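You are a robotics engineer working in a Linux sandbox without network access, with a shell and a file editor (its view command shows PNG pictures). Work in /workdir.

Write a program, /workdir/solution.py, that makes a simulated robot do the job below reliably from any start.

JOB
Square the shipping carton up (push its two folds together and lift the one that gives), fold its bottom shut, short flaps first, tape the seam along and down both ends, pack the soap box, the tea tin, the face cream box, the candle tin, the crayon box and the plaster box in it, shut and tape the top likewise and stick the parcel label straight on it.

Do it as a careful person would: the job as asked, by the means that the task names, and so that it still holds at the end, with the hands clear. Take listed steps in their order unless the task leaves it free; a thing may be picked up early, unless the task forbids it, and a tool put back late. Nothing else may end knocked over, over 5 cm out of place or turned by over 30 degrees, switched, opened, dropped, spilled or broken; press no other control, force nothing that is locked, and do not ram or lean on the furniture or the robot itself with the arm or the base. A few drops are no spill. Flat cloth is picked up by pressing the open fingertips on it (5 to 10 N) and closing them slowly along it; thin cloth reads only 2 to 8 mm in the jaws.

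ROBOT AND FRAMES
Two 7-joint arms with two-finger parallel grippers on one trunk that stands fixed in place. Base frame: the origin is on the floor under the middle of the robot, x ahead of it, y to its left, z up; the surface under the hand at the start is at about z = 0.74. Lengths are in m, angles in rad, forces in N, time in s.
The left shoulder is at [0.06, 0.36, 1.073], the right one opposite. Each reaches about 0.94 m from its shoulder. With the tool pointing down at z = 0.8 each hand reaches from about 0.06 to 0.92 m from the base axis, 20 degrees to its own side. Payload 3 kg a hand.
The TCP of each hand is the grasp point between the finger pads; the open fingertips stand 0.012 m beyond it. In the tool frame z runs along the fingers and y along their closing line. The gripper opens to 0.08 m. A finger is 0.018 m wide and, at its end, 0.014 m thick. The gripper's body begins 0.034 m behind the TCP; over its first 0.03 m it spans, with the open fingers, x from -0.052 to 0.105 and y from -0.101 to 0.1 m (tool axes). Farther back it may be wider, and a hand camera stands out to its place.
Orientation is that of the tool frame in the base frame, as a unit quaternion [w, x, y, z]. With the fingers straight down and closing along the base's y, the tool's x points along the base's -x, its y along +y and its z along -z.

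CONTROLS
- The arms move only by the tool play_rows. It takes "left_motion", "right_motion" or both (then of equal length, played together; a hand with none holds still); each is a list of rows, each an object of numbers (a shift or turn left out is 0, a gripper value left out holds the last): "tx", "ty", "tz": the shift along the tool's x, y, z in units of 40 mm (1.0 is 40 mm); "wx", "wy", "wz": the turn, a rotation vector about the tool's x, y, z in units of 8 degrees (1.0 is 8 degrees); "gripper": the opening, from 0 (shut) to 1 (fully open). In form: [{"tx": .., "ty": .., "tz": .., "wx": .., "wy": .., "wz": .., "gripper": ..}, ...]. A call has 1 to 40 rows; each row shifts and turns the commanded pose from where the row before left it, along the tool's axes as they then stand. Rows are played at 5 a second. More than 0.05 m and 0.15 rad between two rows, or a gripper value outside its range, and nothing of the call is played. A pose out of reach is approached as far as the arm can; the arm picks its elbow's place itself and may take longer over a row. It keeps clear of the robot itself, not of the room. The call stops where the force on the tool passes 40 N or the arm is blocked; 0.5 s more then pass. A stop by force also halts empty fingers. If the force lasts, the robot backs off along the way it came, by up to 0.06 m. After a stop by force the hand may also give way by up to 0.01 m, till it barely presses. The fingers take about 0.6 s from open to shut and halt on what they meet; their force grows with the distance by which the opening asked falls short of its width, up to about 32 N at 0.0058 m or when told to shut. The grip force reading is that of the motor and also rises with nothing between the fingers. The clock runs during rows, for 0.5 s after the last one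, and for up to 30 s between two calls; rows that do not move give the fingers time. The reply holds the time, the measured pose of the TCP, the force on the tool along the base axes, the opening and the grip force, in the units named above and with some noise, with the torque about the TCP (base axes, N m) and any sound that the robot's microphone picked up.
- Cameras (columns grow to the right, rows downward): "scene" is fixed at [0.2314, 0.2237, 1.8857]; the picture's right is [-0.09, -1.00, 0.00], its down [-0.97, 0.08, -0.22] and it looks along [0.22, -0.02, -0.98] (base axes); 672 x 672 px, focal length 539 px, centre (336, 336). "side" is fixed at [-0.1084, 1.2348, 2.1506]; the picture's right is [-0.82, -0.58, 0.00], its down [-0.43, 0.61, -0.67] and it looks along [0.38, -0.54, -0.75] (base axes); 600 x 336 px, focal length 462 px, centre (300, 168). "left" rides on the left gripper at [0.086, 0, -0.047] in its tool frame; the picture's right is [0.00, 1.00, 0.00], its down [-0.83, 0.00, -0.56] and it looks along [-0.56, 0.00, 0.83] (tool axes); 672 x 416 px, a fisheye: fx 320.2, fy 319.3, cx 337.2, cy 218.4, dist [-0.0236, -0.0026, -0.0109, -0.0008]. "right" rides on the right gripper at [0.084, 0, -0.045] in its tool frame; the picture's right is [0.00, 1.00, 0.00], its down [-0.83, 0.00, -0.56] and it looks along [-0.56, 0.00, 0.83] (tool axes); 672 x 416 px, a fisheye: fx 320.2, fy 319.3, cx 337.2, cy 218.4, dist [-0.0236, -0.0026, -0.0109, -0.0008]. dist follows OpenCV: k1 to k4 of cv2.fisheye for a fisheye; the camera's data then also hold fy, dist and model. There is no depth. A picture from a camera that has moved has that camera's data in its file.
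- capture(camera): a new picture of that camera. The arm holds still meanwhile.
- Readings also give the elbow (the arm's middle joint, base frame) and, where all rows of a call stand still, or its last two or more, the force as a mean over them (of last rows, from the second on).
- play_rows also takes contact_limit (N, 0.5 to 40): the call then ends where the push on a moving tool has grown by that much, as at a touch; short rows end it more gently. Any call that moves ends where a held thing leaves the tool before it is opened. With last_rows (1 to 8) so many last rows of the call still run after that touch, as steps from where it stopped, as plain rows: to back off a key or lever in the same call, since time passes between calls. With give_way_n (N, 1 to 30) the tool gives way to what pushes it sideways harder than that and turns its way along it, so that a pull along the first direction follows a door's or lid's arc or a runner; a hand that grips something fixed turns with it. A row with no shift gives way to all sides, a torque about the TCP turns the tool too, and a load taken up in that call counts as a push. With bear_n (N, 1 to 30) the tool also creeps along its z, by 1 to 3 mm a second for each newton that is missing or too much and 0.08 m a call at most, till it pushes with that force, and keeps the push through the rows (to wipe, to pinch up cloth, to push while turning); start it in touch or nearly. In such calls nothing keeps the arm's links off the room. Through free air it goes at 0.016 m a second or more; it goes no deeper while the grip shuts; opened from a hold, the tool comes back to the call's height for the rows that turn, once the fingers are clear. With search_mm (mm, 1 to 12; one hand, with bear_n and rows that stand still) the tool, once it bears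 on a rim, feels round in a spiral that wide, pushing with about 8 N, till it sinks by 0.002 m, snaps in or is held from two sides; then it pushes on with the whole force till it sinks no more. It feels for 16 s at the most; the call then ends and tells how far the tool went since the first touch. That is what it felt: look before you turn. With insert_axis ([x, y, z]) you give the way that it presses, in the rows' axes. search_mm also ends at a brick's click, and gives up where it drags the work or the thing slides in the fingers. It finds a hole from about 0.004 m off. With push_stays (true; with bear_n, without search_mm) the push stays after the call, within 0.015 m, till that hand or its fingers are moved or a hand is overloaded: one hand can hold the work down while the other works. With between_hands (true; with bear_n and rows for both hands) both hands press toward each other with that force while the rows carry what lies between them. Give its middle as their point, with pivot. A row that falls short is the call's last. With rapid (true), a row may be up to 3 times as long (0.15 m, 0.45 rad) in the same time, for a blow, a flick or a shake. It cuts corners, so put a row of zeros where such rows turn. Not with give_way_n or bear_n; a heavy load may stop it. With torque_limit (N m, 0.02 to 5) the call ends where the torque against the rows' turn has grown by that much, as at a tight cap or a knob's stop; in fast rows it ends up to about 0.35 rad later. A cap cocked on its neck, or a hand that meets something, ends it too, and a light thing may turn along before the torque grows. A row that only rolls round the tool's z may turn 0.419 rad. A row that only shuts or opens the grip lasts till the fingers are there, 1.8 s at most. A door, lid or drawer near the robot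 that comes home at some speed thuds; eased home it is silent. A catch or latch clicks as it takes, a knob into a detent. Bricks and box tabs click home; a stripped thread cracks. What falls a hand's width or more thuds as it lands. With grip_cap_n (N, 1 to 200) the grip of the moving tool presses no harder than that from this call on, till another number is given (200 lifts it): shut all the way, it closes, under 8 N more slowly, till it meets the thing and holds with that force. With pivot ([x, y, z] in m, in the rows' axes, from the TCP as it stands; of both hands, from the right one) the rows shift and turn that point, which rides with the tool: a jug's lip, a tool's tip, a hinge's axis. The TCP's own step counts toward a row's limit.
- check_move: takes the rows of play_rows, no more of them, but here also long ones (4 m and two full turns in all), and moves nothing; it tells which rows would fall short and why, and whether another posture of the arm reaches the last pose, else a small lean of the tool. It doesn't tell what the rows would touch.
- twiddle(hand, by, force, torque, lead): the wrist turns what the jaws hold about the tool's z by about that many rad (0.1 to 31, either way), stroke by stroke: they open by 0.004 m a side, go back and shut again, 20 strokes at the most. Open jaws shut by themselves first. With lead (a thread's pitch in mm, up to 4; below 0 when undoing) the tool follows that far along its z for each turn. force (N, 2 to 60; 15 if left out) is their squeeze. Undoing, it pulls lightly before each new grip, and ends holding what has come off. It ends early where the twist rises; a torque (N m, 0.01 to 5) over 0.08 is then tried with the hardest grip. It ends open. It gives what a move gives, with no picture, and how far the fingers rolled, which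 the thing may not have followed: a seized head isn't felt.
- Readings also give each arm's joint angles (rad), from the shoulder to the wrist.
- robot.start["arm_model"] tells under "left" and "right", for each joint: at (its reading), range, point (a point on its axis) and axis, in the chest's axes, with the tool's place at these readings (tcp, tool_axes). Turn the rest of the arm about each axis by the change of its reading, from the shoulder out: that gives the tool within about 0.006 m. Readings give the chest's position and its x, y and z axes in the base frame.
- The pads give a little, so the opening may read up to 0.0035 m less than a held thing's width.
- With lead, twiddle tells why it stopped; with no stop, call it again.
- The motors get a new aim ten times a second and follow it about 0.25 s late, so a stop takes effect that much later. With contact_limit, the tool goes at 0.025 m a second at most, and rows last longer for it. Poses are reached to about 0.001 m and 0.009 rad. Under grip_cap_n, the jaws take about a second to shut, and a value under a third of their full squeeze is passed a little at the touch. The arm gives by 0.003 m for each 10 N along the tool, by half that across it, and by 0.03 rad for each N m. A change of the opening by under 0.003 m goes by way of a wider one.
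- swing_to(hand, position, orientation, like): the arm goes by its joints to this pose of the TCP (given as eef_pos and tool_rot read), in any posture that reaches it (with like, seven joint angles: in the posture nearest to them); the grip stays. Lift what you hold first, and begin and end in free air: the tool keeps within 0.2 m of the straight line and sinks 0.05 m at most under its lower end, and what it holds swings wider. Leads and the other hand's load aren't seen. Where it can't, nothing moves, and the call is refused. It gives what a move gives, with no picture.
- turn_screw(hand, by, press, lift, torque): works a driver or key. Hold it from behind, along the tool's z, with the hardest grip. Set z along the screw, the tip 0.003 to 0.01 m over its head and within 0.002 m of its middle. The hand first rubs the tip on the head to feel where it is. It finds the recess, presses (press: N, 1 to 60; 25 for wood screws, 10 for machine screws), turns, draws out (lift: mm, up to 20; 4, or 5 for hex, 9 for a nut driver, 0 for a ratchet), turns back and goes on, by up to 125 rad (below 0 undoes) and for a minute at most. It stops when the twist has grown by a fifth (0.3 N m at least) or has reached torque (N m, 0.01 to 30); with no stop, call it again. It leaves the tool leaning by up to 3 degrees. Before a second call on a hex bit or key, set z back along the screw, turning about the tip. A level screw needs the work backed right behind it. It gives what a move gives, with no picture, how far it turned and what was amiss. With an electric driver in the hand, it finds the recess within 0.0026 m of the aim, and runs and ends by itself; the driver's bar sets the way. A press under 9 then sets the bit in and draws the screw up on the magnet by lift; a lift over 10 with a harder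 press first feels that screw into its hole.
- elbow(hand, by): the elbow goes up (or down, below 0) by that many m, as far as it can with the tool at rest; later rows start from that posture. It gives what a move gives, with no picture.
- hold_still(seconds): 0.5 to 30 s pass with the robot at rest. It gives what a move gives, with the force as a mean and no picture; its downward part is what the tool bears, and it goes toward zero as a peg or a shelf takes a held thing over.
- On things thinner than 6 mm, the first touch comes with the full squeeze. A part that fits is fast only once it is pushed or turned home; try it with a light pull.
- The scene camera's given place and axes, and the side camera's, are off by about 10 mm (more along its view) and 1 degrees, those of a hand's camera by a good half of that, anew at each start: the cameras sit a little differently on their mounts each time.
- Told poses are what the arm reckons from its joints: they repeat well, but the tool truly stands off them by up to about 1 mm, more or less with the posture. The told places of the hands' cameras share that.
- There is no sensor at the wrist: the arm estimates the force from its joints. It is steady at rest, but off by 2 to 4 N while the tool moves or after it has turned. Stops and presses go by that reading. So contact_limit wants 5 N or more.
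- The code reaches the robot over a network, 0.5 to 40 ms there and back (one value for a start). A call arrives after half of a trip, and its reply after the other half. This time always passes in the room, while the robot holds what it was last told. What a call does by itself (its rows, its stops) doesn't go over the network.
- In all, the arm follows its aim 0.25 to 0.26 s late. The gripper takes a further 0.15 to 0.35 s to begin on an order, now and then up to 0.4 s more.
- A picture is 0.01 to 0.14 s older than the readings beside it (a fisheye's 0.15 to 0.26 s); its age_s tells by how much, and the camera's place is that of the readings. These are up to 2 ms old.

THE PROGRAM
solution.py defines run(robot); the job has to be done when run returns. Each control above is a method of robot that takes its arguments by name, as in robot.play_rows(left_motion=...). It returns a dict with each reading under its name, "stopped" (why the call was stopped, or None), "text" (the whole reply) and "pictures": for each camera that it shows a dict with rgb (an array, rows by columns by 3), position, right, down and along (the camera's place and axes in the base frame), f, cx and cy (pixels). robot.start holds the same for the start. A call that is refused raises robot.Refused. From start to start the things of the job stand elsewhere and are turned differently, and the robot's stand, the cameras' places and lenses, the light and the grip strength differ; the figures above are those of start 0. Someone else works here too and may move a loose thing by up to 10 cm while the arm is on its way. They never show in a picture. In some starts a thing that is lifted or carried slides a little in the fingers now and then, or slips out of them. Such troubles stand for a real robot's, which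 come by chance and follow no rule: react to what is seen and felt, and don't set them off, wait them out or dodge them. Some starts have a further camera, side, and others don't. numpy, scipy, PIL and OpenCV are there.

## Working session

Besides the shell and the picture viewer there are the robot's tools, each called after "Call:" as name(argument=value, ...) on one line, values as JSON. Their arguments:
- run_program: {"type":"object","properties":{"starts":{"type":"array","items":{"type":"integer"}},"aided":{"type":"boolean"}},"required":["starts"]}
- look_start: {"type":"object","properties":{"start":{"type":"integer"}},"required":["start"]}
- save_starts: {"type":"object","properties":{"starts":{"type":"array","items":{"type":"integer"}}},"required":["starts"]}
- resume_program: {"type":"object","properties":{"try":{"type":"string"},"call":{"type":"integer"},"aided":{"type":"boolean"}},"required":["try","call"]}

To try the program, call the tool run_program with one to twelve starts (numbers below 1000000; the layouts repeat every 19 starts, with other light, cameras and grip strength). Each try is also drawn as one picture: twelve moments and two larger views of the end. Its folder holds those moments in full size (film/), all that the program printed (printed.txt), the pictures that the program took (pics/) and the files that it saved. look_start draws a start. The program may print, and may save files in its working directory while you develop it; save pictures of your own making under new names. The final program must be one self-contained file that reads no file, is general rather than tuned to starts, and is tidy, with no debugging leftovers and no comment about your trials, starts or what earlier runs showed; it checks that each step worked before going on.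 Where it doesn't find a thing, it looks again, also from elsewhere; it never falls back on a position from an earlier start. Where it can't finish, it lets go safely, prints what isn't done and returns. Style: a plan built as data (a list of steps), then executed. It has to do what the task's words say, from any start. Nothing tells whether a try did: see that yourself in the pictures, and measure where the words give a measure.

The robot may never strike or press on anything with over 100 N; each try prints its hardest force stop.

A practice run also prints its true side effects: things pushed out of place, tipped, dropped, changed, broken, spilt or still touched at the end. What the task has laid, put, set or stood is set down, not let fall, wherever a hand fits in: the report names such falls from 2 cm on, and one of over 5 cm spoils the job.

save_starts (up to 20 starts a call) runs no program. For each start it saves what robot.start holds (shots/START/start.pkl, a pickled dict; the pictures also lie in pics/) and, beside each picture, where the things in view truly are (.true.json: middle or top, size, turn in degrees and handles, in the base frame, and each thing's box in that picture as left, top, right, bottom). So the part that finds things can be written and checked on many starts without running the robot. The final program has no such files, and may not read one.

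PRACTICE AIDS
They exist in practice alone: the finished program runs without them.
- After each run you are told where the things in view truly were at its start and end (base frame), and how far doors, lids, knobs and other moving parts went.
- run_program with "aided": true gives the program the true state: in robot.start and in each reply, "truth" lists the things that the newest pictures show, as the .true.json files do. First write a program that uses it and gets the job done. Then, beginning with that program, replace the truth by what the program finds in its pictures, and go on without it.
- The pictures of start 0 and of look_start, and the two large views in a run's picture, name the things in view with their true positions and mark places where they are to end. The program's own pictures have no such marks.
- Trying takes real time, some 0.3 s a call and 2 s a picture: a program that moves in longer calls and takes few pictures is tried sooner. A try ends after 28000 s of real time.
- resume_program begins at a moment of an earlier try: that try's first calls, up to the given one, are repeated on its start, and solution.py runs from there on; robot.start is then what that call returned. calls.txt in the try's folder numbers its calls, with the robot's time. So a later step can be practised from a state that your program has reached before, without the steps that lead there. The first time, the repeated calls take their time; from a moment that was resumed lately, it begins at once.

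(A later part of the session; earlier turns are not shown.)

Call:
run_program(starts=[54,55,56,65,66,67], aided=true)

```text
start 54: the program ran to its end; ended at 196 s after 136 calls; force stops 0; side effects: none; picture: runs/069_start54/film.png
truly, at the start (base frame, m): shipping carton middle [0.383, 0.132, 0.742], turned -74.0 degrees; soap box middle [0.592, 0.394, 0.758], turned 171.0 degrees; shipping carton inside top [0.34, 0.119, 0.828], turned -74.0 degrees; tea tin middle [0.495, 0.415, 0.765], turned -172.0 degrees; face cream box middle [0.397, 0.437, 0.765], turned 164.0 degrees; candle tin middle [0.611, 0.478, 0.761], turned 133.0 degrees; crayon box middle [0.513, 0.499, 0.754], turned 166.0 degrees; plaster box middle [0.415, 0.521, 0.757], turned 172.0 degrees; parcel label middle [0.496, -0.378, 0.815], turned -83.0 degrees; carton leaflet middle [0.749, 0.056, 0.873], turned -80.0 degrees; shipping carton back top flap middle [0.52, -0.007, 0.752], turned to 0.0 degrees (shut 90.0, open 0.0); picking tray middle [0.504, 0.457, 0.747], turned 168.0 degrees; shipping carton front top flap middle [0.474, 0.157, 0.742], turned to 0.0 degrees (shut 90.0, open 0.0); shipping carton back wall middle [0.429, -0.032, 0.752], turned to 178.0 degrees (shut 90.0, open 0.0); shipping carton left top flap middle [0.46, 0.19, 0.749], turned to 0.0 degrees (shut 90.0, open 0.0); shipping carton left wall middle [0.374, 0.165, 0.749], turned to 2.0 degrees (shut 90.0, open 0.0)
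truly, at the end (base frame, m): shipping carton middle [0.458, 0.124, 0.742], turned -74.0 degrees; soap box middle [0.592, 0.394, 0.758], turned 171.0 degrees; shipping carton inside top [0.415, 0.111, 0.828], turned -74.0 degrees; tea tin middle [0.495, 0.415, 0.765], turned -172.0 degrees; face cream box middle [0.397, 0.437, 0.765], turned 164.0 degrees; candle tin middle [0.611, 0.478, 0.761], turned 133.0 degrees; crayon box middle [0.513, 0.499, 0.754], turned 166.0 degrees; plaster box middle [0.415, 0.521, 0.757], turned 172.0 degrees; parcel label middle [0.496, -0.378, 0.815], turned -83.0 degrees; shipping carton right wall middle [0.493, 0.004, 0.829], turned to 88.3 degrees (shut 90.0, open 0.0); shipping carton right bottom flap middle [0.406, -0.021, 0.828], turned to -0.0 degrees (shut 90.0, open 0.0); shipping carton right top flap middle [0.579, 0.029, 0.828], turned to 0.0 degrees (shut 90.0, open 0.0); shipping carton back wall middle [0.459, 0.119, 0.915], turned to 91.7 degrees (shut 90.0, open 0.0); shipping carton left top flap middle [0.511, 0.263, 0.829], turned to 0.0 degrees (shut 90.0, open 0.0); shipping carton back bottom flap middle [0.369, 0.093, 0.915], turned to 0.0 degrees (shut 90.0, open 0.0); shipping carton back top flap middle [0.549, 0.145, 0.915], turned to 0.0 degrees (shut 90.0, open 0.0)
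truly, parts that move: shipping carton back top flap turns from 90 (shut) to 0 (open) degrees: 0 at the start, 0 to 0 on the way, 0 at the end; shipping carton front top flap turns from 90 (shut) to 0 (open) degrees: 0 at the start, 0 to 0.1 on the way, 0.1 at the end; shipping carton back wall turns from 90 (shut) to 0 (open) degrees: 178 at the start, 45 to 178 on the way, 91.7 at the end; shipping carton left top flap turns from 90 (shut) to 0 (open) degrees: 0 at the start, 0 to 0 on the way, 0 at the end; shipping carton left wall turns from 90 (shut) to 0 (open) degrees: 2 at the start, 2 to 135.1 on the way, 88.3 at the end; shipping carton back bottom flap turns from 90 (shut) to 0 (open) degrees: 0 at the start, 0 to 0 on the way, 0 at the end; shipping carton right top flap turns from 90 (shut) to 0 (open) degrees: -0 at the start, -0 to -0 on the way, 0 at the end; shipping carton right bottom flap turns from 90 (shut) to 0 (open) degrees: -0 at the start, -0 to -0 on the way, -0 at the end
trouble 3 #54 upturn:1807>tumble:1782 it found no way there; nothing moved
trouble 3 #69 upturn:1807>tumble:1782 it found no way there; nothing moved
trouble 3 #81 upturn:1807>tumble:1782 it found no way there; nothing moved
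trouble 3 #93 upturn:1807>tumble:1782 it found no way there; nothing moved
trouble 3 #105 upturn:1807>tumble:1782 it found no way there; nothing moved
trouble 3 #117 upturn:1807>tumble:1782 it found no way there; nothing moved
flaws [] left 35

start 55: the program ran to its end; ended at 795 s after 476 calls; force stops 0; side effects: parcel label is still touched; picture: runs/069_start55/film.png
truly, at the start (base frame, m): shipping carton middle [0.579, 0.1, 0.742], turned -69.0 degrees; soap box middle [0.603, 0.444, 0.758], turned 36.0 degrees; shipping carton inside top [0.537, 0.084, 0.828], turned -69.0 degrees; tea tin middle [0.687, 0.498, 0.765], turned 53.0 degrees; face cream box middle [0.771, 0.552, 0.765], turned 29.0 degrees; candle tin middle [0.649, 0.372, 0.761], turned -2.0 degrees; crayon box middle [0.734, 0.426, 0.754], turned 31.0 degrees; plaster box middle [0.818, 0.48, 0.757], turned 37.0 degrees; parcel label middle [0.675, -0.432, 0.815], turned -85.0 degrees; shipping carton back wall middle [0.64, -0.059, 0.752], turned to 178.0 degrees (shut 90.0, open 0.0); shipping carton back top flap middle [0.727, -0.025, 0.752], turned to 0.0 degrees (shut 90.0, open 0.0); shipping carton back bottom flap middle [0.552, -0.093, 0.752], turned to 0.0 degrees (shut 90.0, open 0.0); shipping carton front top flap middle [0.666, 0.133, 0.742], turned to 0.0 degrees (shut 90.0, open 0.0); shipping carton left wall middle [0.566, 0.132, 0.749], turned to 2.0 degrees (shut 90.0, open 0.0); shipping carton left top flap middle [0.65, 0.165, 0.749], turned to 0.0 degrees (shut 90.0, open 0.0); shipping carton front bottom flap middle [0.491, 0.066, 0.742], turned to 0.0 degrees (shut 90.0, open 0.0)
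truly, at the end (base frame, m): shipping carton middle [0.574, 0.114, 0.792], turned -7.0 degrees; soap box middle [0.641, -0.022, 0.761], turned 81.0 degrees; shipping carton inside top [0.563, 0.028, 0.748], turned -7.0 degrees; tea tin middle [0.654, 0.055, 0.768], turned 65.0 degrees; face cream box middle [0.479, 0.079, 0.768], turned -22.0 degrees; crayon box middle [0.471, 0.0, 0.757], turned 83.0 degrees; plaster box middle [0.557, -0.013, 0.756], turned 83.0 degrees; parcel label middle [0.58, -0.494, 1.071], turned 45.0 degrees; shipping carton front top flap middle [0.569, 0.071, 0.843], turned to 90.2 degrees (shut 90.0, open 0.0); shipping carton left top flap middle [0.486, 0.038, 0.839], turned to 89.9 degrees (shut 90.0, open 0.0); shipping carton back top flap middle [0.559, -0.016, 0.843], turned to 90.2 degrees (shut 90.0, open 0.0); shipping carton left wall middle [0.443, 0.043, 0.792], turned to 89.2 degrees (shut 90.0, open 0.0); shipping carton right top flap middle [0.642, 0.017, 0.839], turned to 89.9 degrees (shut 90.0, open 0.0); shipping carton left bottom flap middle [0.486, 0.038, 0.745], turned to 89.7 degrees (shut 90.0, open 0.0); shipping carton front bottom flap middle [0.569, 0.071, 0.742], turned to 90.0 degrees (shut 90.0, open 0.0); labelled carton middle [0.43, -0.75, 0.945], turned 178.0 degrees
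truly, parts that move: shipping carton back wall turns from 90 (shut) to 0 (open) degrees: 178 at the start, 45 to 178 on the way, 90.8 at the end; shipping carton back top flap turns from 90 (shut) to 0 (open) degrees: 0 at the start, -84.1 to 90.3 on the way, 90.2 at the end; shipping carton back bottom flap turns from 90 (shut) to 0 (open) degrees: 0 at the start, -1.1 to 90.3 on the way, 90 at the end; shipping carton front top flap turns from 90 (shut) to 0 (open) degrees: 0 at the start, -86.6 to 90.3 on the way, 90.2 at the end; shipping carton left wall turns from 90 (shut) to 0 (open) degrees: 2 at the start, 2 to 135 on the way, 89.2 at the end; shipping carton left top flap turns from 90 (shut) to 0 (open) degrees: 0 at the start, -90.6 to 116 on the way, 89.9 at the end; shipping carton front bottom flap turns from 90 (shut) to 0 (open) degrees: 0 at the start, -0.3 to 90.3 on the way, 90 at the end; shipping carton left bottom flap turns from 90 (shut) to 0 (open) degrees: 0 at the start, 0 to 125 on the way, 89.7 at the end
trouble 34 #426 offer_label:2324>lower_label:2318 stopped (right hand): the held thing left the tool; the commanded pose
trouble 33 #435 take_label:2303>locate:1565 the right arm finds no clear way
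trouble 33 #443 take_label:2303>locate:1565 the right arm finds no clear way
trouble 33 #451 take_label:2303>locate:1565 the right arm finds no clear way
trouble 33 #459 take_label:2303>locate:1565 the right arm finds no clear way
trouble 33 #467 take_label:2303>locate:1565 the right arm finds no clear way
trouble 33 #475 take_label:2303>locate:1565 the right arm finds no clear way
flaws [] left 5

start 56: the program ran to its end; ended at 169 s after 108 calls; force stops 0; side effects: none; picture: runs/069_start56/film.png
truly, at the start (base frame, m): shipping carton middle [0.377, 0.271, 0.742], turned -3.0 degrees; soap box middle [0.645, 0.472, 0.758], turned 168.0 degrees; shipping carton inside top [0.374, 0.226, 0.828], turned -3.0 degrees; tea tin middle [0.549, 0.498, 0.765], turned -175.0 degrees; face cream box middle [0.452, 0.524, 0.765], turned 161.0 degrees; candle tin middle [0.668, 0.555, 0.761], turned 130.0 degrees; crayon box middle [0.571, 0.581, 0.754], turned 163.0 degrees; plaster box middle [0.474, 0.607, 0.757], turned 169.0 degrees; parcel label middle [0.474, -0.378, 0.815], turned -85.0 degrees; blue tape gun middle [0.443, -0.157, 0.769], turned 3.0 degrees; shipping carton back bottom flap middle [0.541, 0.167, 0.752], turned to 0.0 degrees (shut 90.0, open 0.0); picking tray middle [0.56, 0.539, 0.747], turned 165.0 degrees; shipping carton left top flap middle [0.347, 0.363, 0.749], turned to 0.0 degrees (shut 90.0, open 0.0); shipping carton front top flap middle [0.382, 0.364, 0.742], turned to 0.0 degrees (shut 90.0, open 0.0); shipping carton front bottom flap middle [0.371, 0.177, 0.742], turned to 0.0 degrees (shut 90.0, open 0.0); shipping carton left bottom flap middle [0.336, 0.183, 0.749], turned to 0.0 degrees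 (shut 90.0, open 0.0)
truly, at the end (base frame, m): shipping carton middle [0.43, 0.244, 0.742], turned -65.0 degrees; soap box middle [0.645, 0.472, 0.758], turned 168.0 degrees; shipping carton inside top [0.389, 0.225, 0.828], turned -65.0 degrees; tea tin middle [0.549, 0.498, 0.765], turned -175.0 degrees; face cream box middle [0.452, 0.524, 0.765], turned 161.0 degrees; candle tin middle [0.668, 0.555, 0.761], turned 130.0 degrees; crayon box middle [0.571, 0.581, 0.754], turned 163.0 degrees; plaster box middle [0.474, 0.607, 0.757], turned 169.0 degrees; parcel label middle [0.474, -0.378, 0.815], turned -85.0 degrees; shipping carton back bottom flap middle [0.348, 0.197, 0.915], turned to 0.0 degrees (shut 90.0, open 0.0); shipping carton back wall middle [0.433, 0.237, 0.915], turned to 92.7 degrees (shut 90.0, open 0.0); shipping carton back top flap middle [0.518, 0.277, 0.915], turned to 0.0 degrees (shut 90.0, open 0.0); shipping carton left wall middle [0.38, 0.351, 0.829], turned to 87.3 degrees (shut 90.0, open 0.0); shipping carton left top flap middle [0.461, 0.389, 0.829], turned to 0.0 degrees (shut 90.0, open 0.0); shipping carton right bottom flap middle [0.402, 0.092, 0.828], turned to 0.0 degrees (shut 90.0, open 0.0); shipping carton left bottom flap middle [0.298, 0.313, 0.829], turned to 0.0 degrees (shut 90.0, open 0.0)
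truly, parts that move: shipping carton back bottom flap turns from 90 (shut) to 0 (open) degrees: 0 at the start, 0 to 0 on the way, 0 at the end; shipping carton left top flap turns from 90 (shut) to 0 (open) degrees: 0 at the start, 0 to 0 on the way, 0 at the end; shipping carton front top flap turns from 90 (shut) to 0 (open) degrees: 0 at the start, 0 to 0.2 on the way, 0.2 at the end; shipping carton front bottom flap turns from 90 (shut) to 0 (open) degrees: 0 at the start, 0 to 0.1 on the way, 0.1 at the end; shipping carton left bottom flap turns from 90 (shut) to 0 (open) degrees: 0 at the start, 0 to 0 on the way, 0 at the end; shipping carton back top flap turns from 90 (shut) to 0 (open) degrees: 0 at the start, 0 to 0 on the way, 0 at the end; shipping carton left wall turns from 90 (shut) to 0 (open) degrees: 2 at the start, 2 to 135 on the way, 87.3 at the end; shipping carton back wall turns from 90 (shut) to 0 (open) degrees: 178 at the start, 45 to 178 on the way, 92.7 at the end
trouble 1 #24 lay_out:1704>reach:505 it found no way there; nothing moved
trouble 1 #31 lay_out:1704>reach:505 it found no way there; nothing moved
trouble 3 #68 upturn:1807>tumble:1782 the left arm finds no clear way
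trouble 3 #75 upturn:1807>tumble:1782 the left arm finds no clear way
trouble 3 #82 upturn:1807>tumble:1782 the left arm finds no clear way
trouble 3 #89 upturn:1807>tumble:1782 the left arm finds no clear way
trouble 3 #95 upturn:1807>tumble:1782 the left arm finds no clear way
trouble 3 #101 upturn:1807>tumble:1782 the left arm finds no clear way
flaws [] left 35

start 65: the program ran to its end; ended at 825 s after 492 calls; force stops 0; side effects: none; picture: runs/069_start65/film.png
truly, at the start (base frame, m): shipping carton middle [0.512, 0.142, 0.742], turned -85.0 degrees; soap box middle [0.451, 0.469, 0.758], turned 17.0 degrees; shipping carton inside top [0.468, 0.138, 0.828], turned -85.0 degrees; tea tin middle [0.548, 0.493, 0.765], turned 34.0 degrees; face cream box middle [0.645, 0.516, 0.765], turned 10.0 degrees; candle tin middle [0.471, 0.385, 0.761], turned -21.0 degrees; crayon box middle [0.568, 0.409, 0.754], turned 12.0 degrees; plaster box middle [0.665, 0.433, 0.757], turned 18.0 degrees; parcel label middle [0.589, -0.378, 0.815], turned -85.0 degrees; shipping carton back wall middle [0.527, -0.027, 0.752], turned to 178.0 degrees (shut 90.0, open 0.0); shipping carton back top flap middle [0.62, -0.019, 0.752], turned to 0.0 degrees (shut 90.0, open 0.0); shipping carton back bottom flap middle [0.433, -0.035, 0.752], turned to 0.0 degrees (shut 90.0, open 0.0); picking tray middle [0.558, 0.451, 0.747], turned 14.0 degrees; shipping carton front top flap middle [0.606, 0.15, 0.742], turned to 0.0 degrees (shut 90.0, open 0.0); blue tape gun middle [0.546, -0.216, 0.769], turned 2.0 degrees; shipping carton left wall middle [0.509, 0.177, 0.749], turned to 2.0 degrees (shut 90.0, open 0.0)
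truly, at the end (base frame, m): shipping carton middle [0.438, 0.231, 0.792], turned 13.0 degrees; soap box middle [0.542, 0.126, 0.761], turned 101.0 degrees; shipping carton inside top [0.457, 0.147, 0.748], turned 13.0 degrees; tea tin middle [0.533, 0.205, 0.768], turned 39.0 degrees; face cream box middle [0.363, 0.165, 0.768], turned -2.0 degrees; candle tin middle [0.447, 0.182, 0.76], turned -129.0 degrees; crayon box middle [0.379, 0.091, 0.757], turned 102.0 degrees; plaster box middle [0.462, 0.108, 0.756], turned 101.0 degrees; parcel label middle [0.459, 0.103, 0.845], turned -78.0 degrees; shipping carton front top flap middle [0.447, 0.189, 0.843], turned to 90.1 degrees (shut 90.0, open 0.0); shipping carton left top flap middle [0.382, 0.131, 0.839], turned to 89.8 degrees (shut 90.0, open 0.0); shipping carton back top flap middle [0.47, 0.105, 0.843], turned to 90.1 degrees (shut 90.0, open 0.0); shipping carton right top flap middle [0.536, 0.163, 0.839], turned to 89.8 degrees (shut 90.0, open 0.0); shipping carton left wall middle [0.34, 0.12, 0.792], turned to 88.7 degrees (shut 90.0, open 0.0); shipping carton back wall middle [0.479, 0.063, 0.792], turned to 91.3 degrees (shut 90.0, open 0.0); shipping carton front bottom flap middle [0.447, 0.189, 0.742], turned to 90.0 degrees (shut 90.0, open 0.0)
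truly, parts that move: shipping carton back wall turns from 90 (shut) to 0 (open) degrees: 178 at the start, 45 to 178 on the way, 91.3 at the end; shipping carton back top flap turns from 90 (shut) to 0 (open) degrees: 0 at the start, -86.1 to 90.3 on the way, 90.1 at the end; shipping carton back bottom flap turns from 90 (shut) to 0 (open) degrees: 0 at the start, -1.1 to 90.3 on the way, 90 at the end; shipping carton front top flap turns from 90 (shut) to 0 (open) degrees: 0 at the start, -87.7 to 90.3 on the way, 90.1 at the end; shipping carton left wall turns from 90 (shut) to 0 (open) degrees: 2 at the start, 2 to 135.1 on the way, 88.7 at the end; shipping carton front bottom flap turns from 90 (shut) to 0 (open) degrees: 0 at the start, -1.6 to 90.3 on the way, 90 at the end; shipping carton left top flap turns from 90 (shut) to 0 (open) degrees: 0 at the start, -89.6 to 116.1 on the way, 89.8 at the end; shipping carton left bottom flap turns from 90 (shut) to 0 (open) degrees: 0 at the start, 0 to 121.8 on the way, 89.7 at the end
trouble 34 #438 offer_label:2324>lower_label:2318 it found no way there; nothing moved
flaws [] left 0

start 66: the program ran to its end; ended at 825 s after 501 calls; force stops 2, the hardest at 40 N; side effects: none; picture: runs/069_start66/film.png
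truly, at the start (base frame, m): shipping carton middle [0.456, 0.244, 0.742], turned -77.0 degrees; soap box middle [0.59, 0.54, 0.758], turned 12.0 degrees; shipping carton inside top [0.413, 0.234, 0.828], turned -77.0 degrees; tea tin middle [0.689, 0.556, 0.765], turned 29.0 degrees; face cream box middle [0.788, 0.573, 0.765], turned 5.0 degrees; candle tin middle [0.604, 0.455, 0.761], turned -26.0 degrees; crayon box middle [0.703, 0.472, 0.754], turned 7.0 degrees; plaster box middle [0.801, 0.488, 0.757], turned 13.0 degrees; parcel label middle [0.528, -0.365, 0.815], turned -91.0 degrees; shipping carton back wall middle [0.494, 0.078, 0.752], turned to 178.0 degrees (shut 90.0, open 0.0); shipping carton back top flap middle [0.586, 0.099, 0.752], turned to 0.0 degrees (shut 90.0, open 0.0); shipping carton back bottom flap middle [0.403, 0.057, 0.752], turned to 0.0 degrees (shut 90.0, open 0.0); shipping carton front top flap middle [0.547, 0.265, 0.742], turned to 0.0 degrees (shut 90.0, open 0.0); shipping carton left wall middle [0.448, 0.278, 0.749], turned to 2.0 degrees (shut 90.0, open 0.0); shipping carton front bottom flap middle [0.365, 0.223, 0.742], turned to 0.0 degrees (shut 90.0, open 0.0); shipping carton left top flap middle [0.536, 0.298, 0.749], turned to 0.0 degrees (shut 90.0, open 0.0)
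truly, at the end (base frame, m): shipping carton middle [0.367, 0.212, 0.792], turned 15.0 degrees; soap box middle [0.48, 0.115, 0.761], turned 104.0 degrees; shipping carton inside top [0.389, 0.128, 0.748], turned 15.0 degrees; tea tin middle [0.463, 0.191, 0.768], turned 42.0 degrees; face cream box middle [0.301, 0.146, 0.768], turned -1.0 degrees; candle tin middle [0.379, 0.162, 0.76], turned -27.0 degrees; crayon box middle [0.314, 0.066, 0.757], turned -71.0 degrees; plaster box middle [0.398, 0.089, 0.756], turned -76.0 degrees; parcel label middle [0.392, 0.085, 0.845], turned -77.0 degrees; shipping carton front top flap middle [0.378, 0.17, 0.843], turned to 90.1 degrees (shut 90.0, open 0.0); shipping carton left top flap middle [0.314, 0.109, 0.839], turned to 89.9 degrees (shut 90.0, open 0.0); shipping carton back top flap middle [0.402, 0.086, 0.843], turned to 90.1 degrees (shut 90.0, open 0.0); shipping carton right top flap middle [0.466, 0.147, 0.839], turned to 89.9 degrees (shut 90.0, open 0.0); shipping carton left wall middle [0.272, 0.097, 0.792], turned to 89.3 degrees (shut 90.0, open 0.0); shipping carton back wall middle [0.413, 0.044, 0.792], turned to 90.7 degrees (shut 90.0, open 0.0); shipping carton right wall middle [0.508, 0.158, 0.792], turned to 89.3 degrees (shut 90.0, open 0.0)
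truly, parts that move: shipping carton back wall turns from 90 (shut) to 0 (open) degrees: 178 at the start, 45.2 to 178 on the way, 90.7 at the end; shipping carton back top flap turns from 90 (shut) to 0 (open) degrees: 0 at the start, -86.6 to 90.3 on the way, 90.1 at the end; shipping carton back bottom flap turns from 90 (shut) to 0 (open) degrees: 0 at the start, -1.4 to 90.3 on the way, 90 at the end; shipping carton front top flap turns from 90 (shut) to 0 (open) degrees: 0 at the start, -87 to 90.3 on the way, 90.1 at the end; shipping carton left wall turns from 90 (shut) to 0 (open) degrees: 2 at the start, 2 to 134.8 on the way, 89.3 at the end; shipping carton front bottom flap turns from 90 (shut) to 0 (open) degrees: 0 at the start, -1.8 to 90.3 on the way, 90 at the end; shipping carton left top flap turns from 90 (shut) to 0 (open) degrees: 0 at the start, -90.1 to 117.6 on the way, 89.9 at the end; shipping carton left bottom flap turns from 90 (shut) to 0 (open) degrees: 0 at the start, 0 to 128.5 on the way, 89.7 at the end
trouble 2 #45 square:1750>go:480 stopped in row 9 (right hand): the force on the tool passed its limit 
trouble 2 #62 square:1750>go:480 stopped in row 9 (right hand): the force on the tool passed its limit 
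flaws [] left 0

start 67: the program ran to its end; ended at 877 s after 563 calls; force stops 0; side effects: parcel label is still touched; parcel back top is still touched; picture: runs/069_start67/film.png
truly, at the start (base frame, m): shipping carton middle [0.53, 0.096, 0.742], turned -68.0 degrees; soap box middle [0.579, 0.422, 0.758], turned 17.0 degrees; shipping carton inside top [0.488, 0.079, 0.828], turned -68.0 degrees; tea tin middle [0.676, 0.446, 0.765], turned 34.0 degrees; face cream box middle [0.773, 0.471, 0.765], turned 10.0 degrees; candle tin middle [0.6, 0.338, 0.761], turned -21.0 degrees; crayon box middle [0.697, 0.363, 0.754], turned 12.0 degrees; plaster box middle [0.794, 0.387, 0.757], turned 18.0 degrees; parcel label middle [0.575, -0.426, 0.815], turned -89.0 degrees; shipping carton back wall middle [0.594, -0.062, 0.752], turned to 178.0 degrees (shut 90.0, open 0.0); shipping carton back bottom flap middle [0.507, -0.097, 0.752], turned to 0.0 degrees (shut 90.0, open 0.0); shipping carton back top flap middle [0.681, -0.026, 0.752], turned to 0.0 degrees (shut 90.0, open 0.0); shipping carton front bottom flap middle [0.443, 0.06, 0.742], turned to 0.0 degrees (shut 90.0, open 0.0); shipping carton left wall middle [0.516, 0.128, 0.749], turned to 2.0 degrees (shut 90.0, open 0.0); shipping carton left bottom flap middle [0.433, 0.094, 0.749], turned to 0.0 degrees (shut 90.0, open 0.0); shipping carton front top flap middle [0.617, 0.131, 0.742], turned to 0.0 degrees (shut 90.0, open 0.0)
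truly, at the end (base frame, m): shipping carton middle [0.405, 0.177, 0.792], turned 5.0 degrees; soap box middle [0.5, 0.055, 0.761], turned 94.0 degrees; shipping carton inside top [0.413, 0.09, 0.748], turned 5.0 degrees; candle tin middle [0.411, 0.125, 0.76], turned -16.0 degrees; plaster box middle [0.417, 0.05, 0.756], turned 94.0 degrees; parcel label middle [0.449, 0.044, 0.863], turned -91.0 degrees; shipping carton back top flap middle [0.419, 0.047, 0.843], turned to 90.1 degrees (shut 90.0, open 0.0); shipping carton left top flap middle [0.335, 0.083, 0.839], turned to 89.9 degrees (shut 90.0, open 0.0); shipping carton front top flap middle [0.409, 0.133, 0.843], turned to 90.2 degrees (shut 90.0, open 0.0); shipping carton back wall middle [0.422, 0.004, 0.792], turned to 90.7 degrees (shut 90.0, open 0.0); shipping carton right top flap middle [0.492, 0.097, 0.839], turned to 89.9 degrees (shut 90.0, open 0.0); shipping carton back bottom flap middle [0.419, 0.047, 0.742], turned to 90.0 degrees (shut 90.0, open 0.0); shipping carton left wall middle [0.292, 0.079, 0.792], turned to 89.3 degrees (shut 90.0, open 0.0); shipping carton left bottom flap middle [0.335, 0.083, 0.745], turned to 89.7 degrees (shut 90.0, open 0.0); shipping carton front bottom flap middle [0.409, 0.134, 0.742], turned to 90.0 degrees (shut 90.0, open 0.0); shipping carton right wall middle [0.535, 0.101, 0.792], turned to 89.3 degrees (shut 90.0, open 0.0)
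truly, parts that move: shipping carton back wall turns from 90 (shut) to 0 (open) degrees: 178 at the start, 45 to 178 on the way, 90.7 at the end; shipping carton back bottom flap turns from 90 (shut) to 0 (open) degrees: 0 at the start, -1.1 to 90.3 on the way, 90 at the end; shipping carton back top flap turns from 90 (shut) to 0 (open) degrees: 0 at the start, -85.8 to 90.3 on the way, 90.1 at the end; shipping carton front bottom flap turns from 90 (shut) to 0 (open) degrees: 0 at the start, 0 to 90.3 on the way, 90 at the end; shipping carton left wall turns from 90 (shut) to 0 (open) degrees: 2 at the start, 2 to 135.1 on the way, 89.3 at the end; shipping carton left bottom flap turns from 90 (shut) to 0 (open) degrees: 0 at the start, 0 to 125.3 on the way, 89.7 at the end; shipping carton front top flap turns from 90 (shut) to 0 (open) degrees: 0 at the start, -86.6 to 90.3 on the way, 90.2 at the end; shipping carton left top flap turns from 90 (shut) to 0 (open) degrees: 0 at the start, -89.1 to 113.3 on the way, 89.9 at the end
trouble 18 #243 pack:2280>stow:2236 stopped in row 2 (left hand): the held thing left the tool; the comman
trouble 34 #518 offer_label:2324>lower_label:2318 it found no way there; nothing moved
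trouble 34 #521 offer_label:2324>lower_label:2318 it found no way there; nothing moved
trouble 34 #525 offer_label:2324>lower_label:2318 it found no way there; nothing moved
trouble 34 #537 offer_label:2329 the label lies askew
trouble 34 #544 offer_label:2329 the label lies askew
trouble 34 #551 offer_label:2329 the label lies askew
flaws [] left 4
```

```bash
cd /workdir; cat dev/lg; dev/lg 069_start54 3 3 | head -30; grep -h "no way" runs/069_*/log.txt runs/069_*/calls.txt | cut -c1-420 | sort | uniq | head -8; cat dev/wrap.py
```

```text
#!/bin/bash
# lg run_glob first last : compact log of steps
for d in /workdir/runs/$1*; do echo "--- $(basename $d)"; awk -v a=${2:-0} -v b=${3:-99} '/^== /{k=$2} k>=a&&k<=b' $d/log.txt | grep -v '^ *[~^]*$' | grep -v "${4:-hold t=}" | sed -e 's/\([^0-9]\)0\.\([0-9]\)/\1.\2/g; s/ bw=[0-9]*//; s/ rw=[0-9]*//; s/, /,/g; s/ (the readings.*//; s/  */ /g' | cut -c1-200; done
--- 069_start54
== 3 turn its bottom up (call 51,cpu 29,11:11)
WAY left .08 swings 1 [-.7 -.9 .7 2.7 .9 1.3 -1.9] [ 1.2 -1.2 -2. 2.8 -2.4 .2 -.2]
WAY right .07 swings 2 [ 1.1 -.5 -.3 2.6 -.1 .6 -.1] [-.5 .6 1.1 2.3 1.7 .1 -3.3]
 #52 play3 t=100.1 L(.408,.265,1.168) F(1,2,-0) o29.4 | 
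 #53 swin t=102.6 L(.431,.500,1.138) F(1,-0,3) o29.4 | 
 #54 swin t=104.2 L(.467,.447,1.047) F(1,0,0) o29.4 | 
TROUBLE upturn:1807>tumble:1782
Trouble in the step 'turn its bottom up': it found no way there; nothing moved
 #56 play1 t=105.3 L(.467,.446,1.047) F(1,2,1) o39.7 | 
 #57 play2 t=106.3 L(.466,.446,1.070) F(4,-1,1) o39.7 R(.360,-.029,1.069) F(1,2,0) o80.0 | 
WAY right .05 swings 2 [ 1.1 -.5 -.3 2.6 -.1 .6 -.1] [ .2 -.5 .6 2.6 .5 .7 -.6]
 #58 play1 t=107.7 R(.360,-.029,1.069) F(1,2,1) o80.0 | 
 #59 swin t=109.2 R(.374,-.031,1.134) F(1,3,-1) o80.0 | 
 #60 swin t=110.7 R(.359,-.020,1.067) F(0,2,2) o80.0 | 
 #61 play1 t=111.4 R(.359,-.020,1.067) F(0,2,1) o80.0 | 
 #62 play5 t=113.1 L(.408,.274,1.067) F(2,-1,1) o39.7 | 
CARTON (.409,.110,-74) sk 1 [0 0 0 0] moved [1. 1.] err [-1. 3.] 1 0 0
== 3 turn its bottom up (call 65,cpu 34,11:12)
WAY left .07 swings 1 [ 1. -.9 -.8 2.7 -.4 1. -.8] [ 1.2 -1.2 -2. 2.8 -2.3 .3 -.3]
 #66 play13 t=119.6 R(.504,-.048,.871) F(0,3,2) o29.8 | 
 #67 play3 t=120.7 L(.408,.273,1.168) F(1,1,1) o29.4 | 
 #68 swin t=122.5 L(.499,.336,1.038) F(1,0,3) o29.4 | 
 #69 swin t=123.7 L(.475,.327,.993) F(4,1,1) o29.4 | 
TROUBLE upturn:1807>tumble:1782
Trouble in the step 'turn its bottom up': it found no way there; nothing moved
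 #71 play1 t=124.7 L(.475,.327,.994) F(2,2,0) o39.7 | 
 #72 play1 t=125.8 R(.504,-.048,.871) F(-0,3,1) o39.7 | 
 #73 play13 t=129.0 L(.475,.327,1.069) F(5,-0,1) o39.7 R(.503,-.048,1.069) F(0,2,-0) o39.7 | 
 #74 play8 t=131.1 L(.407,.274,1.066) F(1,-2,3) o39.7 R(.358,-.020,1.066) F(1,2,1) o39.7 | 
Trouble in the step 'hold it straight over the carton': it found no way there; nothing moved
Trouble in the step 'make room round the flat carton': it found no way there; nothing moved
Trouble in the step 'turn its bottom up': it found no way there; nothing moved


# ============================================================ dev only
import builtins, pickle, time, traceback, base64, zlib
np.set_printoptions(suppress=True, linewidth=200, precision=4)
def print(*a, **k):
    with open('log.txt', 'a') as f: builtins.print(*a, file=f, **k)
def xyyaw(f): return f"({f[0,3]:.3f},{f[1,3]:.3f},{yaw_of(f):.0f})"
class Spy:
    """logs every call"""
    def __init__(self, robot, n=0):
        self._r, self.start, self.Refused = robot, robot.start, robot.Refused
        self.truth = {e['name']: e for e in robot.start.get('truth') or []}; self.last = robot.start; self.n = n; self.shots = 0; self.was = {}; self.known = {}
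    def state(self, r):
        T = {n.replace('shipping carton', 'C'): e for n, e in self.truth.items()}; new = {}
        for n, e in sorted(T.items()):
            if 'now' in e and n not in ('C back wall', 'C right wall'): new[''.join(w[0] for w in n.split()[1:])] = (vec(e['now']), 1.5)
        if 'C' in T: new['C'] = (vec(*vec(*T['C']['centre']) * 1000, T['C']['yaw'], T['C']['tilt']), 1.5)
        for n, e in T.items():
            if n[0] != 'C' and 'centre' in e:
                p = vec(*e.get('handles', [e['centre']])[0]); held = False
                for h in HANDS:
                    w, x, y, z = r[h + '_tool_rot']; R = Rotation.from_quat([x, y, z, w]).inv(); d = R.apply(p - r[h + '_eef_pos'])
                    if norm(d) < .075 and r[h + '_gripper_force'] > 12: new[n[:6] + '@' + h[0]] = (np.r_[d * 1000, R.apply(vec(*e['centre']) - r[h + '_eef_pos'])[1:] * 1000 if 'gun' in n else []], 2.5); held = True
                if not held: new[n[:6]] = (vec(*p * 1000, e['yaw'], e['tilt']), 2.5)
        out = []
        for k, (v, tol) in new.items():
            if k not in self.was and '@' not in k and k != 'C': self.was[k] = v
            elif k not in self.was or np.abs(self.was[k] - v).max() > tol: self.was[k] = v; out.append(k.replace(' ', '') + '=' + ','.join(f'{x:.0f}' for x in v))
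        return ' '.join(out)
    def __getattr__(self, name):
        def call(**kw):
            r = getattr(self._r, name)(**kw); self.n += 1
            if r.get('truth'): self.truth = {e['name']: e for e in r['truth']}
            self.known.update(self.truth)
            if name == 'capture': self.shots += 1; return r
            self.last = r
            hs = [h for h in HANDS if h + '_motion' in kw or kw.get('hand') == h] or HANDS
            rows = max([len(v) for k, v in kw.items() if k.endswith('_motion')] or [0])
            f = lambda v, n: ','.join(f'{x:.{n}f}' for x in v)
            print(f"  #{self.n} {name[:4]}{rows or ''} t={r['t']:.1f}", *[f"{h[0].upper()}({f(r[h + '_eef_pos'], 3)}) F({f(r[h + '_force'], 0)}) o{r[h + '_opening'] * 1000:.1f}{' M%.1f' % r[h + '_torque'][1] if .02 < r[h + '_opening'] < .029 else ''}" for h in hs], '|', self.state(r),
                  *[l for l in r['text'].split('\n') if l.startswith('heard')], ('STOP ' + r['stopped'][:110]) if r['stopped'] else '')
            return r
        return call
def room_from(table, tray, leaflet, gun, label):
    return {"table": [Box(table, (0, 0.6, -0.1), (0.8, -TABLE_WIDTH, 0))], **furniture(table), "tray": tray_boxes(tray), "leaflet": leaflet_boxes(leaflet), "gun": gun_boxes(gun), "feeder": feeder_boxes(label)}
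```

```bash
cd /workdir && sed -n 803,882p src/h_job.py; cat dev/dry.py; cat dev/dryall
```

```text
    def label_place(self):
        return self.carton.frame @ LABEL_PLACE

    def see_label(self, *hands, raised=0.0):
        place = self.label_place()
        return self.locate("label", lambda views: find_label(views, place[2, 3], raised, **around(place, 0.14)),
                           place, *hands)

    def take_label(self):
        """Peels the label off the feeder by the end that stands out."""
        rig, self.carton_home = self.rig, None
        if "right" in self.put_down:
            if rig.opening("right") > 0.0001:
                return
            self.release("right", LABEL_JAWS)
        rig.reach(self.watch("left"), look_pose(self.label[:3, 3], -45, 64, 0.22), jaws={"right": LABEL_JAWS})
        self.label = self.locate("label", lambda views: find_label(views, **around(self.label, 0.2)),
                                 self.label, "right")
        rig.room["feeder"], self.pinch = feeder_boxes(self.label), LABEL_PINCH
        over, before, under, grip, *peeled = self.label @ LABEL_SCOOP
        rig.reach(right=[over, before, under, grip])
        rig.go(right=before)
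        rig.go(right=[under, under, under, grip], speed=0.05)
        rig.jaws("right", 0)
        rig.load["right"] = np.array(beads((0, 0, 0.03), (0, 0, 0.09), 0.04))
        self.put_down["right"] = lambda: self.lower_label(self.label)
        rig.go(right=peeled, speed=0.06)

    def lower_label(self, place):
        """Lowers the label till all of it lies on the place but the end that is held."""
        over, low = (lifted(place @ self.pinch, z) for z in (0.13, LABEL_RAISED))
        self.rig.reach(right=[over, low])
        self.rig.go(right=low, speed=0.08)

    def offer_label(self):
        """Tries the label on the carton, to see how it lies in the fingers."""
        place = self.label_place()
        self.lower_label(place)
        self.rig.reach(left=look_pose(place[:3, 3], yaw_of(place) - 105, 58, 0.27))
        label = self.see_label("left", raised=LABEL_RAISED)
        if np.greater(apart(label, place), (0.015, 2.5)).any():
            self.pinch = inv(label) @ place @ self.pinch
            raise Trouble("the label lies askew")

    def lay_label(self):
        """The left hand pins the label's far end on the carton before the right one lets go."""
        rig, place = self.rig, self.label_place()
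        if "right" in self.put_down:
            pin = place @ fingertip((0.042, 0, 0), turn(Y, 25) @ axes(-Z, X), x=FINGER_WIDTH / 2)
            rig.reach(left=[lifted(pin, 0.06), pin], jaws={"left": 0.02})
            rig.bear("left", pin, 6)
            self.release("right", 0.006)
        rig.retreat(right=[place @ shift(*by) @ self.pinch for by in ((-0.03, 0, 0.03), (-0.06, -0.06, 0.08))],
                    speed=0.06)

    def press_label(self):
        """Smooths the label from its middle outward, by opening the fingers on it."""
        rig = self.rig
        rig.reach(right=self.watch("right", 0.42))
        for y in (0, -0.025, 0.025):
            spot = self.label_place() @ fingertip((0, y, 0), axes(-Z, Y))
            rig.rise("left", by=0.02, jaws={"left": 0})
            rig.reach(left=[lifted(spot, 0.015), spot])
            rig.bear("left", spot, 8)
            rig.jaws("left", OPEN)
        rig.rise("left")

    def check_label(self):
        label = inv(self.see_carton().frame) @ self.see_label(*HANDS)
        if abs(wrap(yaw_of(label), 180)) > 6 or abs(label[1, 3]) > (WIDTH - LABEL_WIDTH) / 2 + 2 * CARD:
            self.flaws.append("get the label straight on the top")


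# ---------------------------------------------------------------------------- the plan

# After a trouble the work goes on from so many steps back; the hand named in keeps holds on meanwhile.
Step = namedtuple("Step", "title action arguments back keeps", defaults=[(), 0, None])
TRIES = 6

"""dry.py [-v] starts: the plan on a kinematic robot, with things where they are expected"""
import sys, os; sys.path.insert(0, '/workdir/dev'); from fake import Fake
exec(open('/workdir/dev/load.py').read())
LAY = pickle.load(open('/workdir/dev/layouts.pkl', 'rb')); V = '-v' in sys.argv
exec(open('/workdir/dev/exe.py').read()); ANG = {}
def layout(n):
    if n in FOUND: return FOUND[n]
    T = LAY[n]; k = T.get('labelled carton'); lf = T.get('carton leaflet')
    exec(open('/workdir/dev/aid.py').read().split('def show_carton')[0], globals())
    it = true_items(T); tray = level(*np.mean([p[:2, 3] for p in it.values()], 0), .745, yaw_of(it[SOAP]) - 4)
    return dict(table=shift(*TABLES[n], TABLE), tray=tray, leaflet=level(*LEAF[n]), gun=true_gun(T), label=true_label(T), flat=true_flat(T))
def dry(n):
    f = layout(n); T = LAY[n]; worst = {}; cur = [None]
    def watch(s, e):
        for h, err in e.items():
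            b = job.rig.arms[h].balls(s.q[h][None], np.concatenate([hand_balls(s.op[h]), job.rig.load[h] * (1, 1, 1, .4 if h == 'left' or 'label' in cur[0] else 1)]))[0]
            o = HANDS[h == 'left']; ob = job.rig.arms[o].balls(s.q[o][None], np.concatenate([hand_balls(s.op[o]), job.rig.load[o]]))[0]
            vals = {h[0] + ' miss': .004 - np.max(err), 'arms': spacing(b, ob) - .005, **{h[0] + ' ' + k: clearance(b[12:], v) + (.003 if k == 'table' else 0 if k == 'items' else -.005) for k, v in job.rig.room.items() if v and k != 'carton' and not (k == 'tray' and 'pack' in cur[0]) and not (k == 'gun' and 'tape gun' in cur[0] and 'reach' not in cur[0]) and not (k == 'feeder' and 'label' in cur[0])}}
            for k, v in vals.items():
                if v < worst.get(k, (0,))[0]:
                    own = job.rig.arms[h].owner + [7] * 99; tag = ''
                    if k == 'arms': i, j = np.unravel_index((norm(b[:, None, :3] - ob[:, :3], axis=-1) - b[:, None, 3] - ob[:, 3]).argmin(), (len(b), len(ob))); tag = f'{h[0]}{own[i]}-{own[j]}'
                    elif 'miss' not in k: tag = own[12 + np.min([x.distance(b[12:, :3]) - b[12:, 3] for x in job.rig.room[k[2:]]], 0).argmin()]
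                    worst[k] = (round(float(v), 3), tag, *[fr.lineno for fr in traceback.extract_stack() if 'h_job' in fr.filename])
    r = Fake(n, watch); job = Job(r)
    job.eyes.take = lambda *h: job.rig.wait() or [0, 0]; job.eyes.calibrate = job.eyes.corrected = lambda v: v
    items = {i.name: i._replace(place=level(*T[i.name]['centre'][:2], TRAY_FLOOR, 0 if i.shape == 'tin' else T[i.name]['yaw'])) for i in ITEMS}
    globals().update(TopView=lambda *a: 0, find_carton=lambda v, g, *o: g, handle_share=lambda *v: 1, untaped=lambda *a: [], share_inside=lambda *a: 1, fit_item=lambda i, v, p, r: (i, 1), find_item=lambda i, *a, **k: items[i[0].name],
                     **{'find_' + n: lambda *a, n=n, **k: f[n] if getattr(job, n) is None else getattr(job, n) for n in f})
    globals()['find_label'] = lambda v, z=None, r=0, **k: f['label'] if z is None else job.label_place()
    job.rig.force = lambda h: vec(0, 10 * own_side(h), 20) * r.calls
    jaws = job.rig.jaws; way0 = job.rig.way
    def way(h, *a):
        w = way0(h, *a)
        if '-w' in sys.argv and (w.swings or w.strain > .03): print('    way', h, [fr.lineno for fr in traceback.extract_stack() if 'h_job' in fr.filename], f'strain {w.strain:.2f}', 'SWING' if w.swings else '', w.trail[0].round(2), w.trail[-1].round(2))
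        return w
    job.rig.way = way
    def fake_jaws(h, o):
        if o == 0: o = .022 if 'take the tape' in cur[0] else step.arguments[0].size[1] if 'pack' in cur[0] else .003 if 'bring' in cur[0] else 0
        return jaws(h, o)
    job.rig.jaws = fake_jaws; go0 = job.rig.go
    job.rig.go = lambda *a, **k: go0(*a, **k)
    first, last = (int(os.environ.get(k, v)) for k, v in (('F', 0), ('L', 99)))
    for k, step in list(enumerate(PLAN))[first:last + 1]:
        if k == first and k: s, (r.q, r.op, r.aim) = pickle.load(open(f'/tmp/w/s{n}_{k}', 'rb')); restore(job, s); job.rig.wait()
        pickle.dump((state_of(job), (r.q, r.op, r.aim)), open(f'/tmp/w/s{n}_{k}', 'wb'))
        cur[0] = step.title; worst.clear(); t, sw, c = r.t, r.swings, time.process_time()
        try: step.action(job, *step.arguments); msg = ''
        except Trouble as e: msg = 'TROUBLE ' + str(e) + ' @' + str([fr.lineno for fr in traceback.extract_tb(sys.exc_info()[2]) if 'h_job' in fr.filename])
        bad = {k: v for k, v in worst.items() if v[0] < -.002}
        if V or bad or msg: print(n, k, step.title, f't={r.t - t:.0f} swings={r.swings - sw} cpu={time.process_time() - c:.1f}', bad or '', msg, xyyaw(job.carton.frame if job.carton else job.flat))
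        if msg: break
    print(n, f'total t={r.t:.0f} swings={r.swings} calls={r.calls}', 'edge', f['table'][0, 3].round(2), 'work', xyyaw(job.work_spot()), flush=True)
    return job
if __name__ == '__main__':
    for n in [int(a) for a in sys.argv[1:] if a[0] != '-']: job = dry(n)
#!/bin/bash
export OMP_NUM_THREADS=1; cd /workdir; A=(); B=(); k=0
for s in "$@"; do if [ $((k%2)) = 0 ]; then A+=($s); else B+=($s); fi; k=$((k+1)); done
python3 dev/dry.py ${A[@]} > /tmp/w/o1 2>&1 & python3 dev/dry.py ${B[@]} > /tmp/w/o2 2>&1; wait; cat /tmp/w/o1 /tmp/w/o2 | cut -c1-200
```

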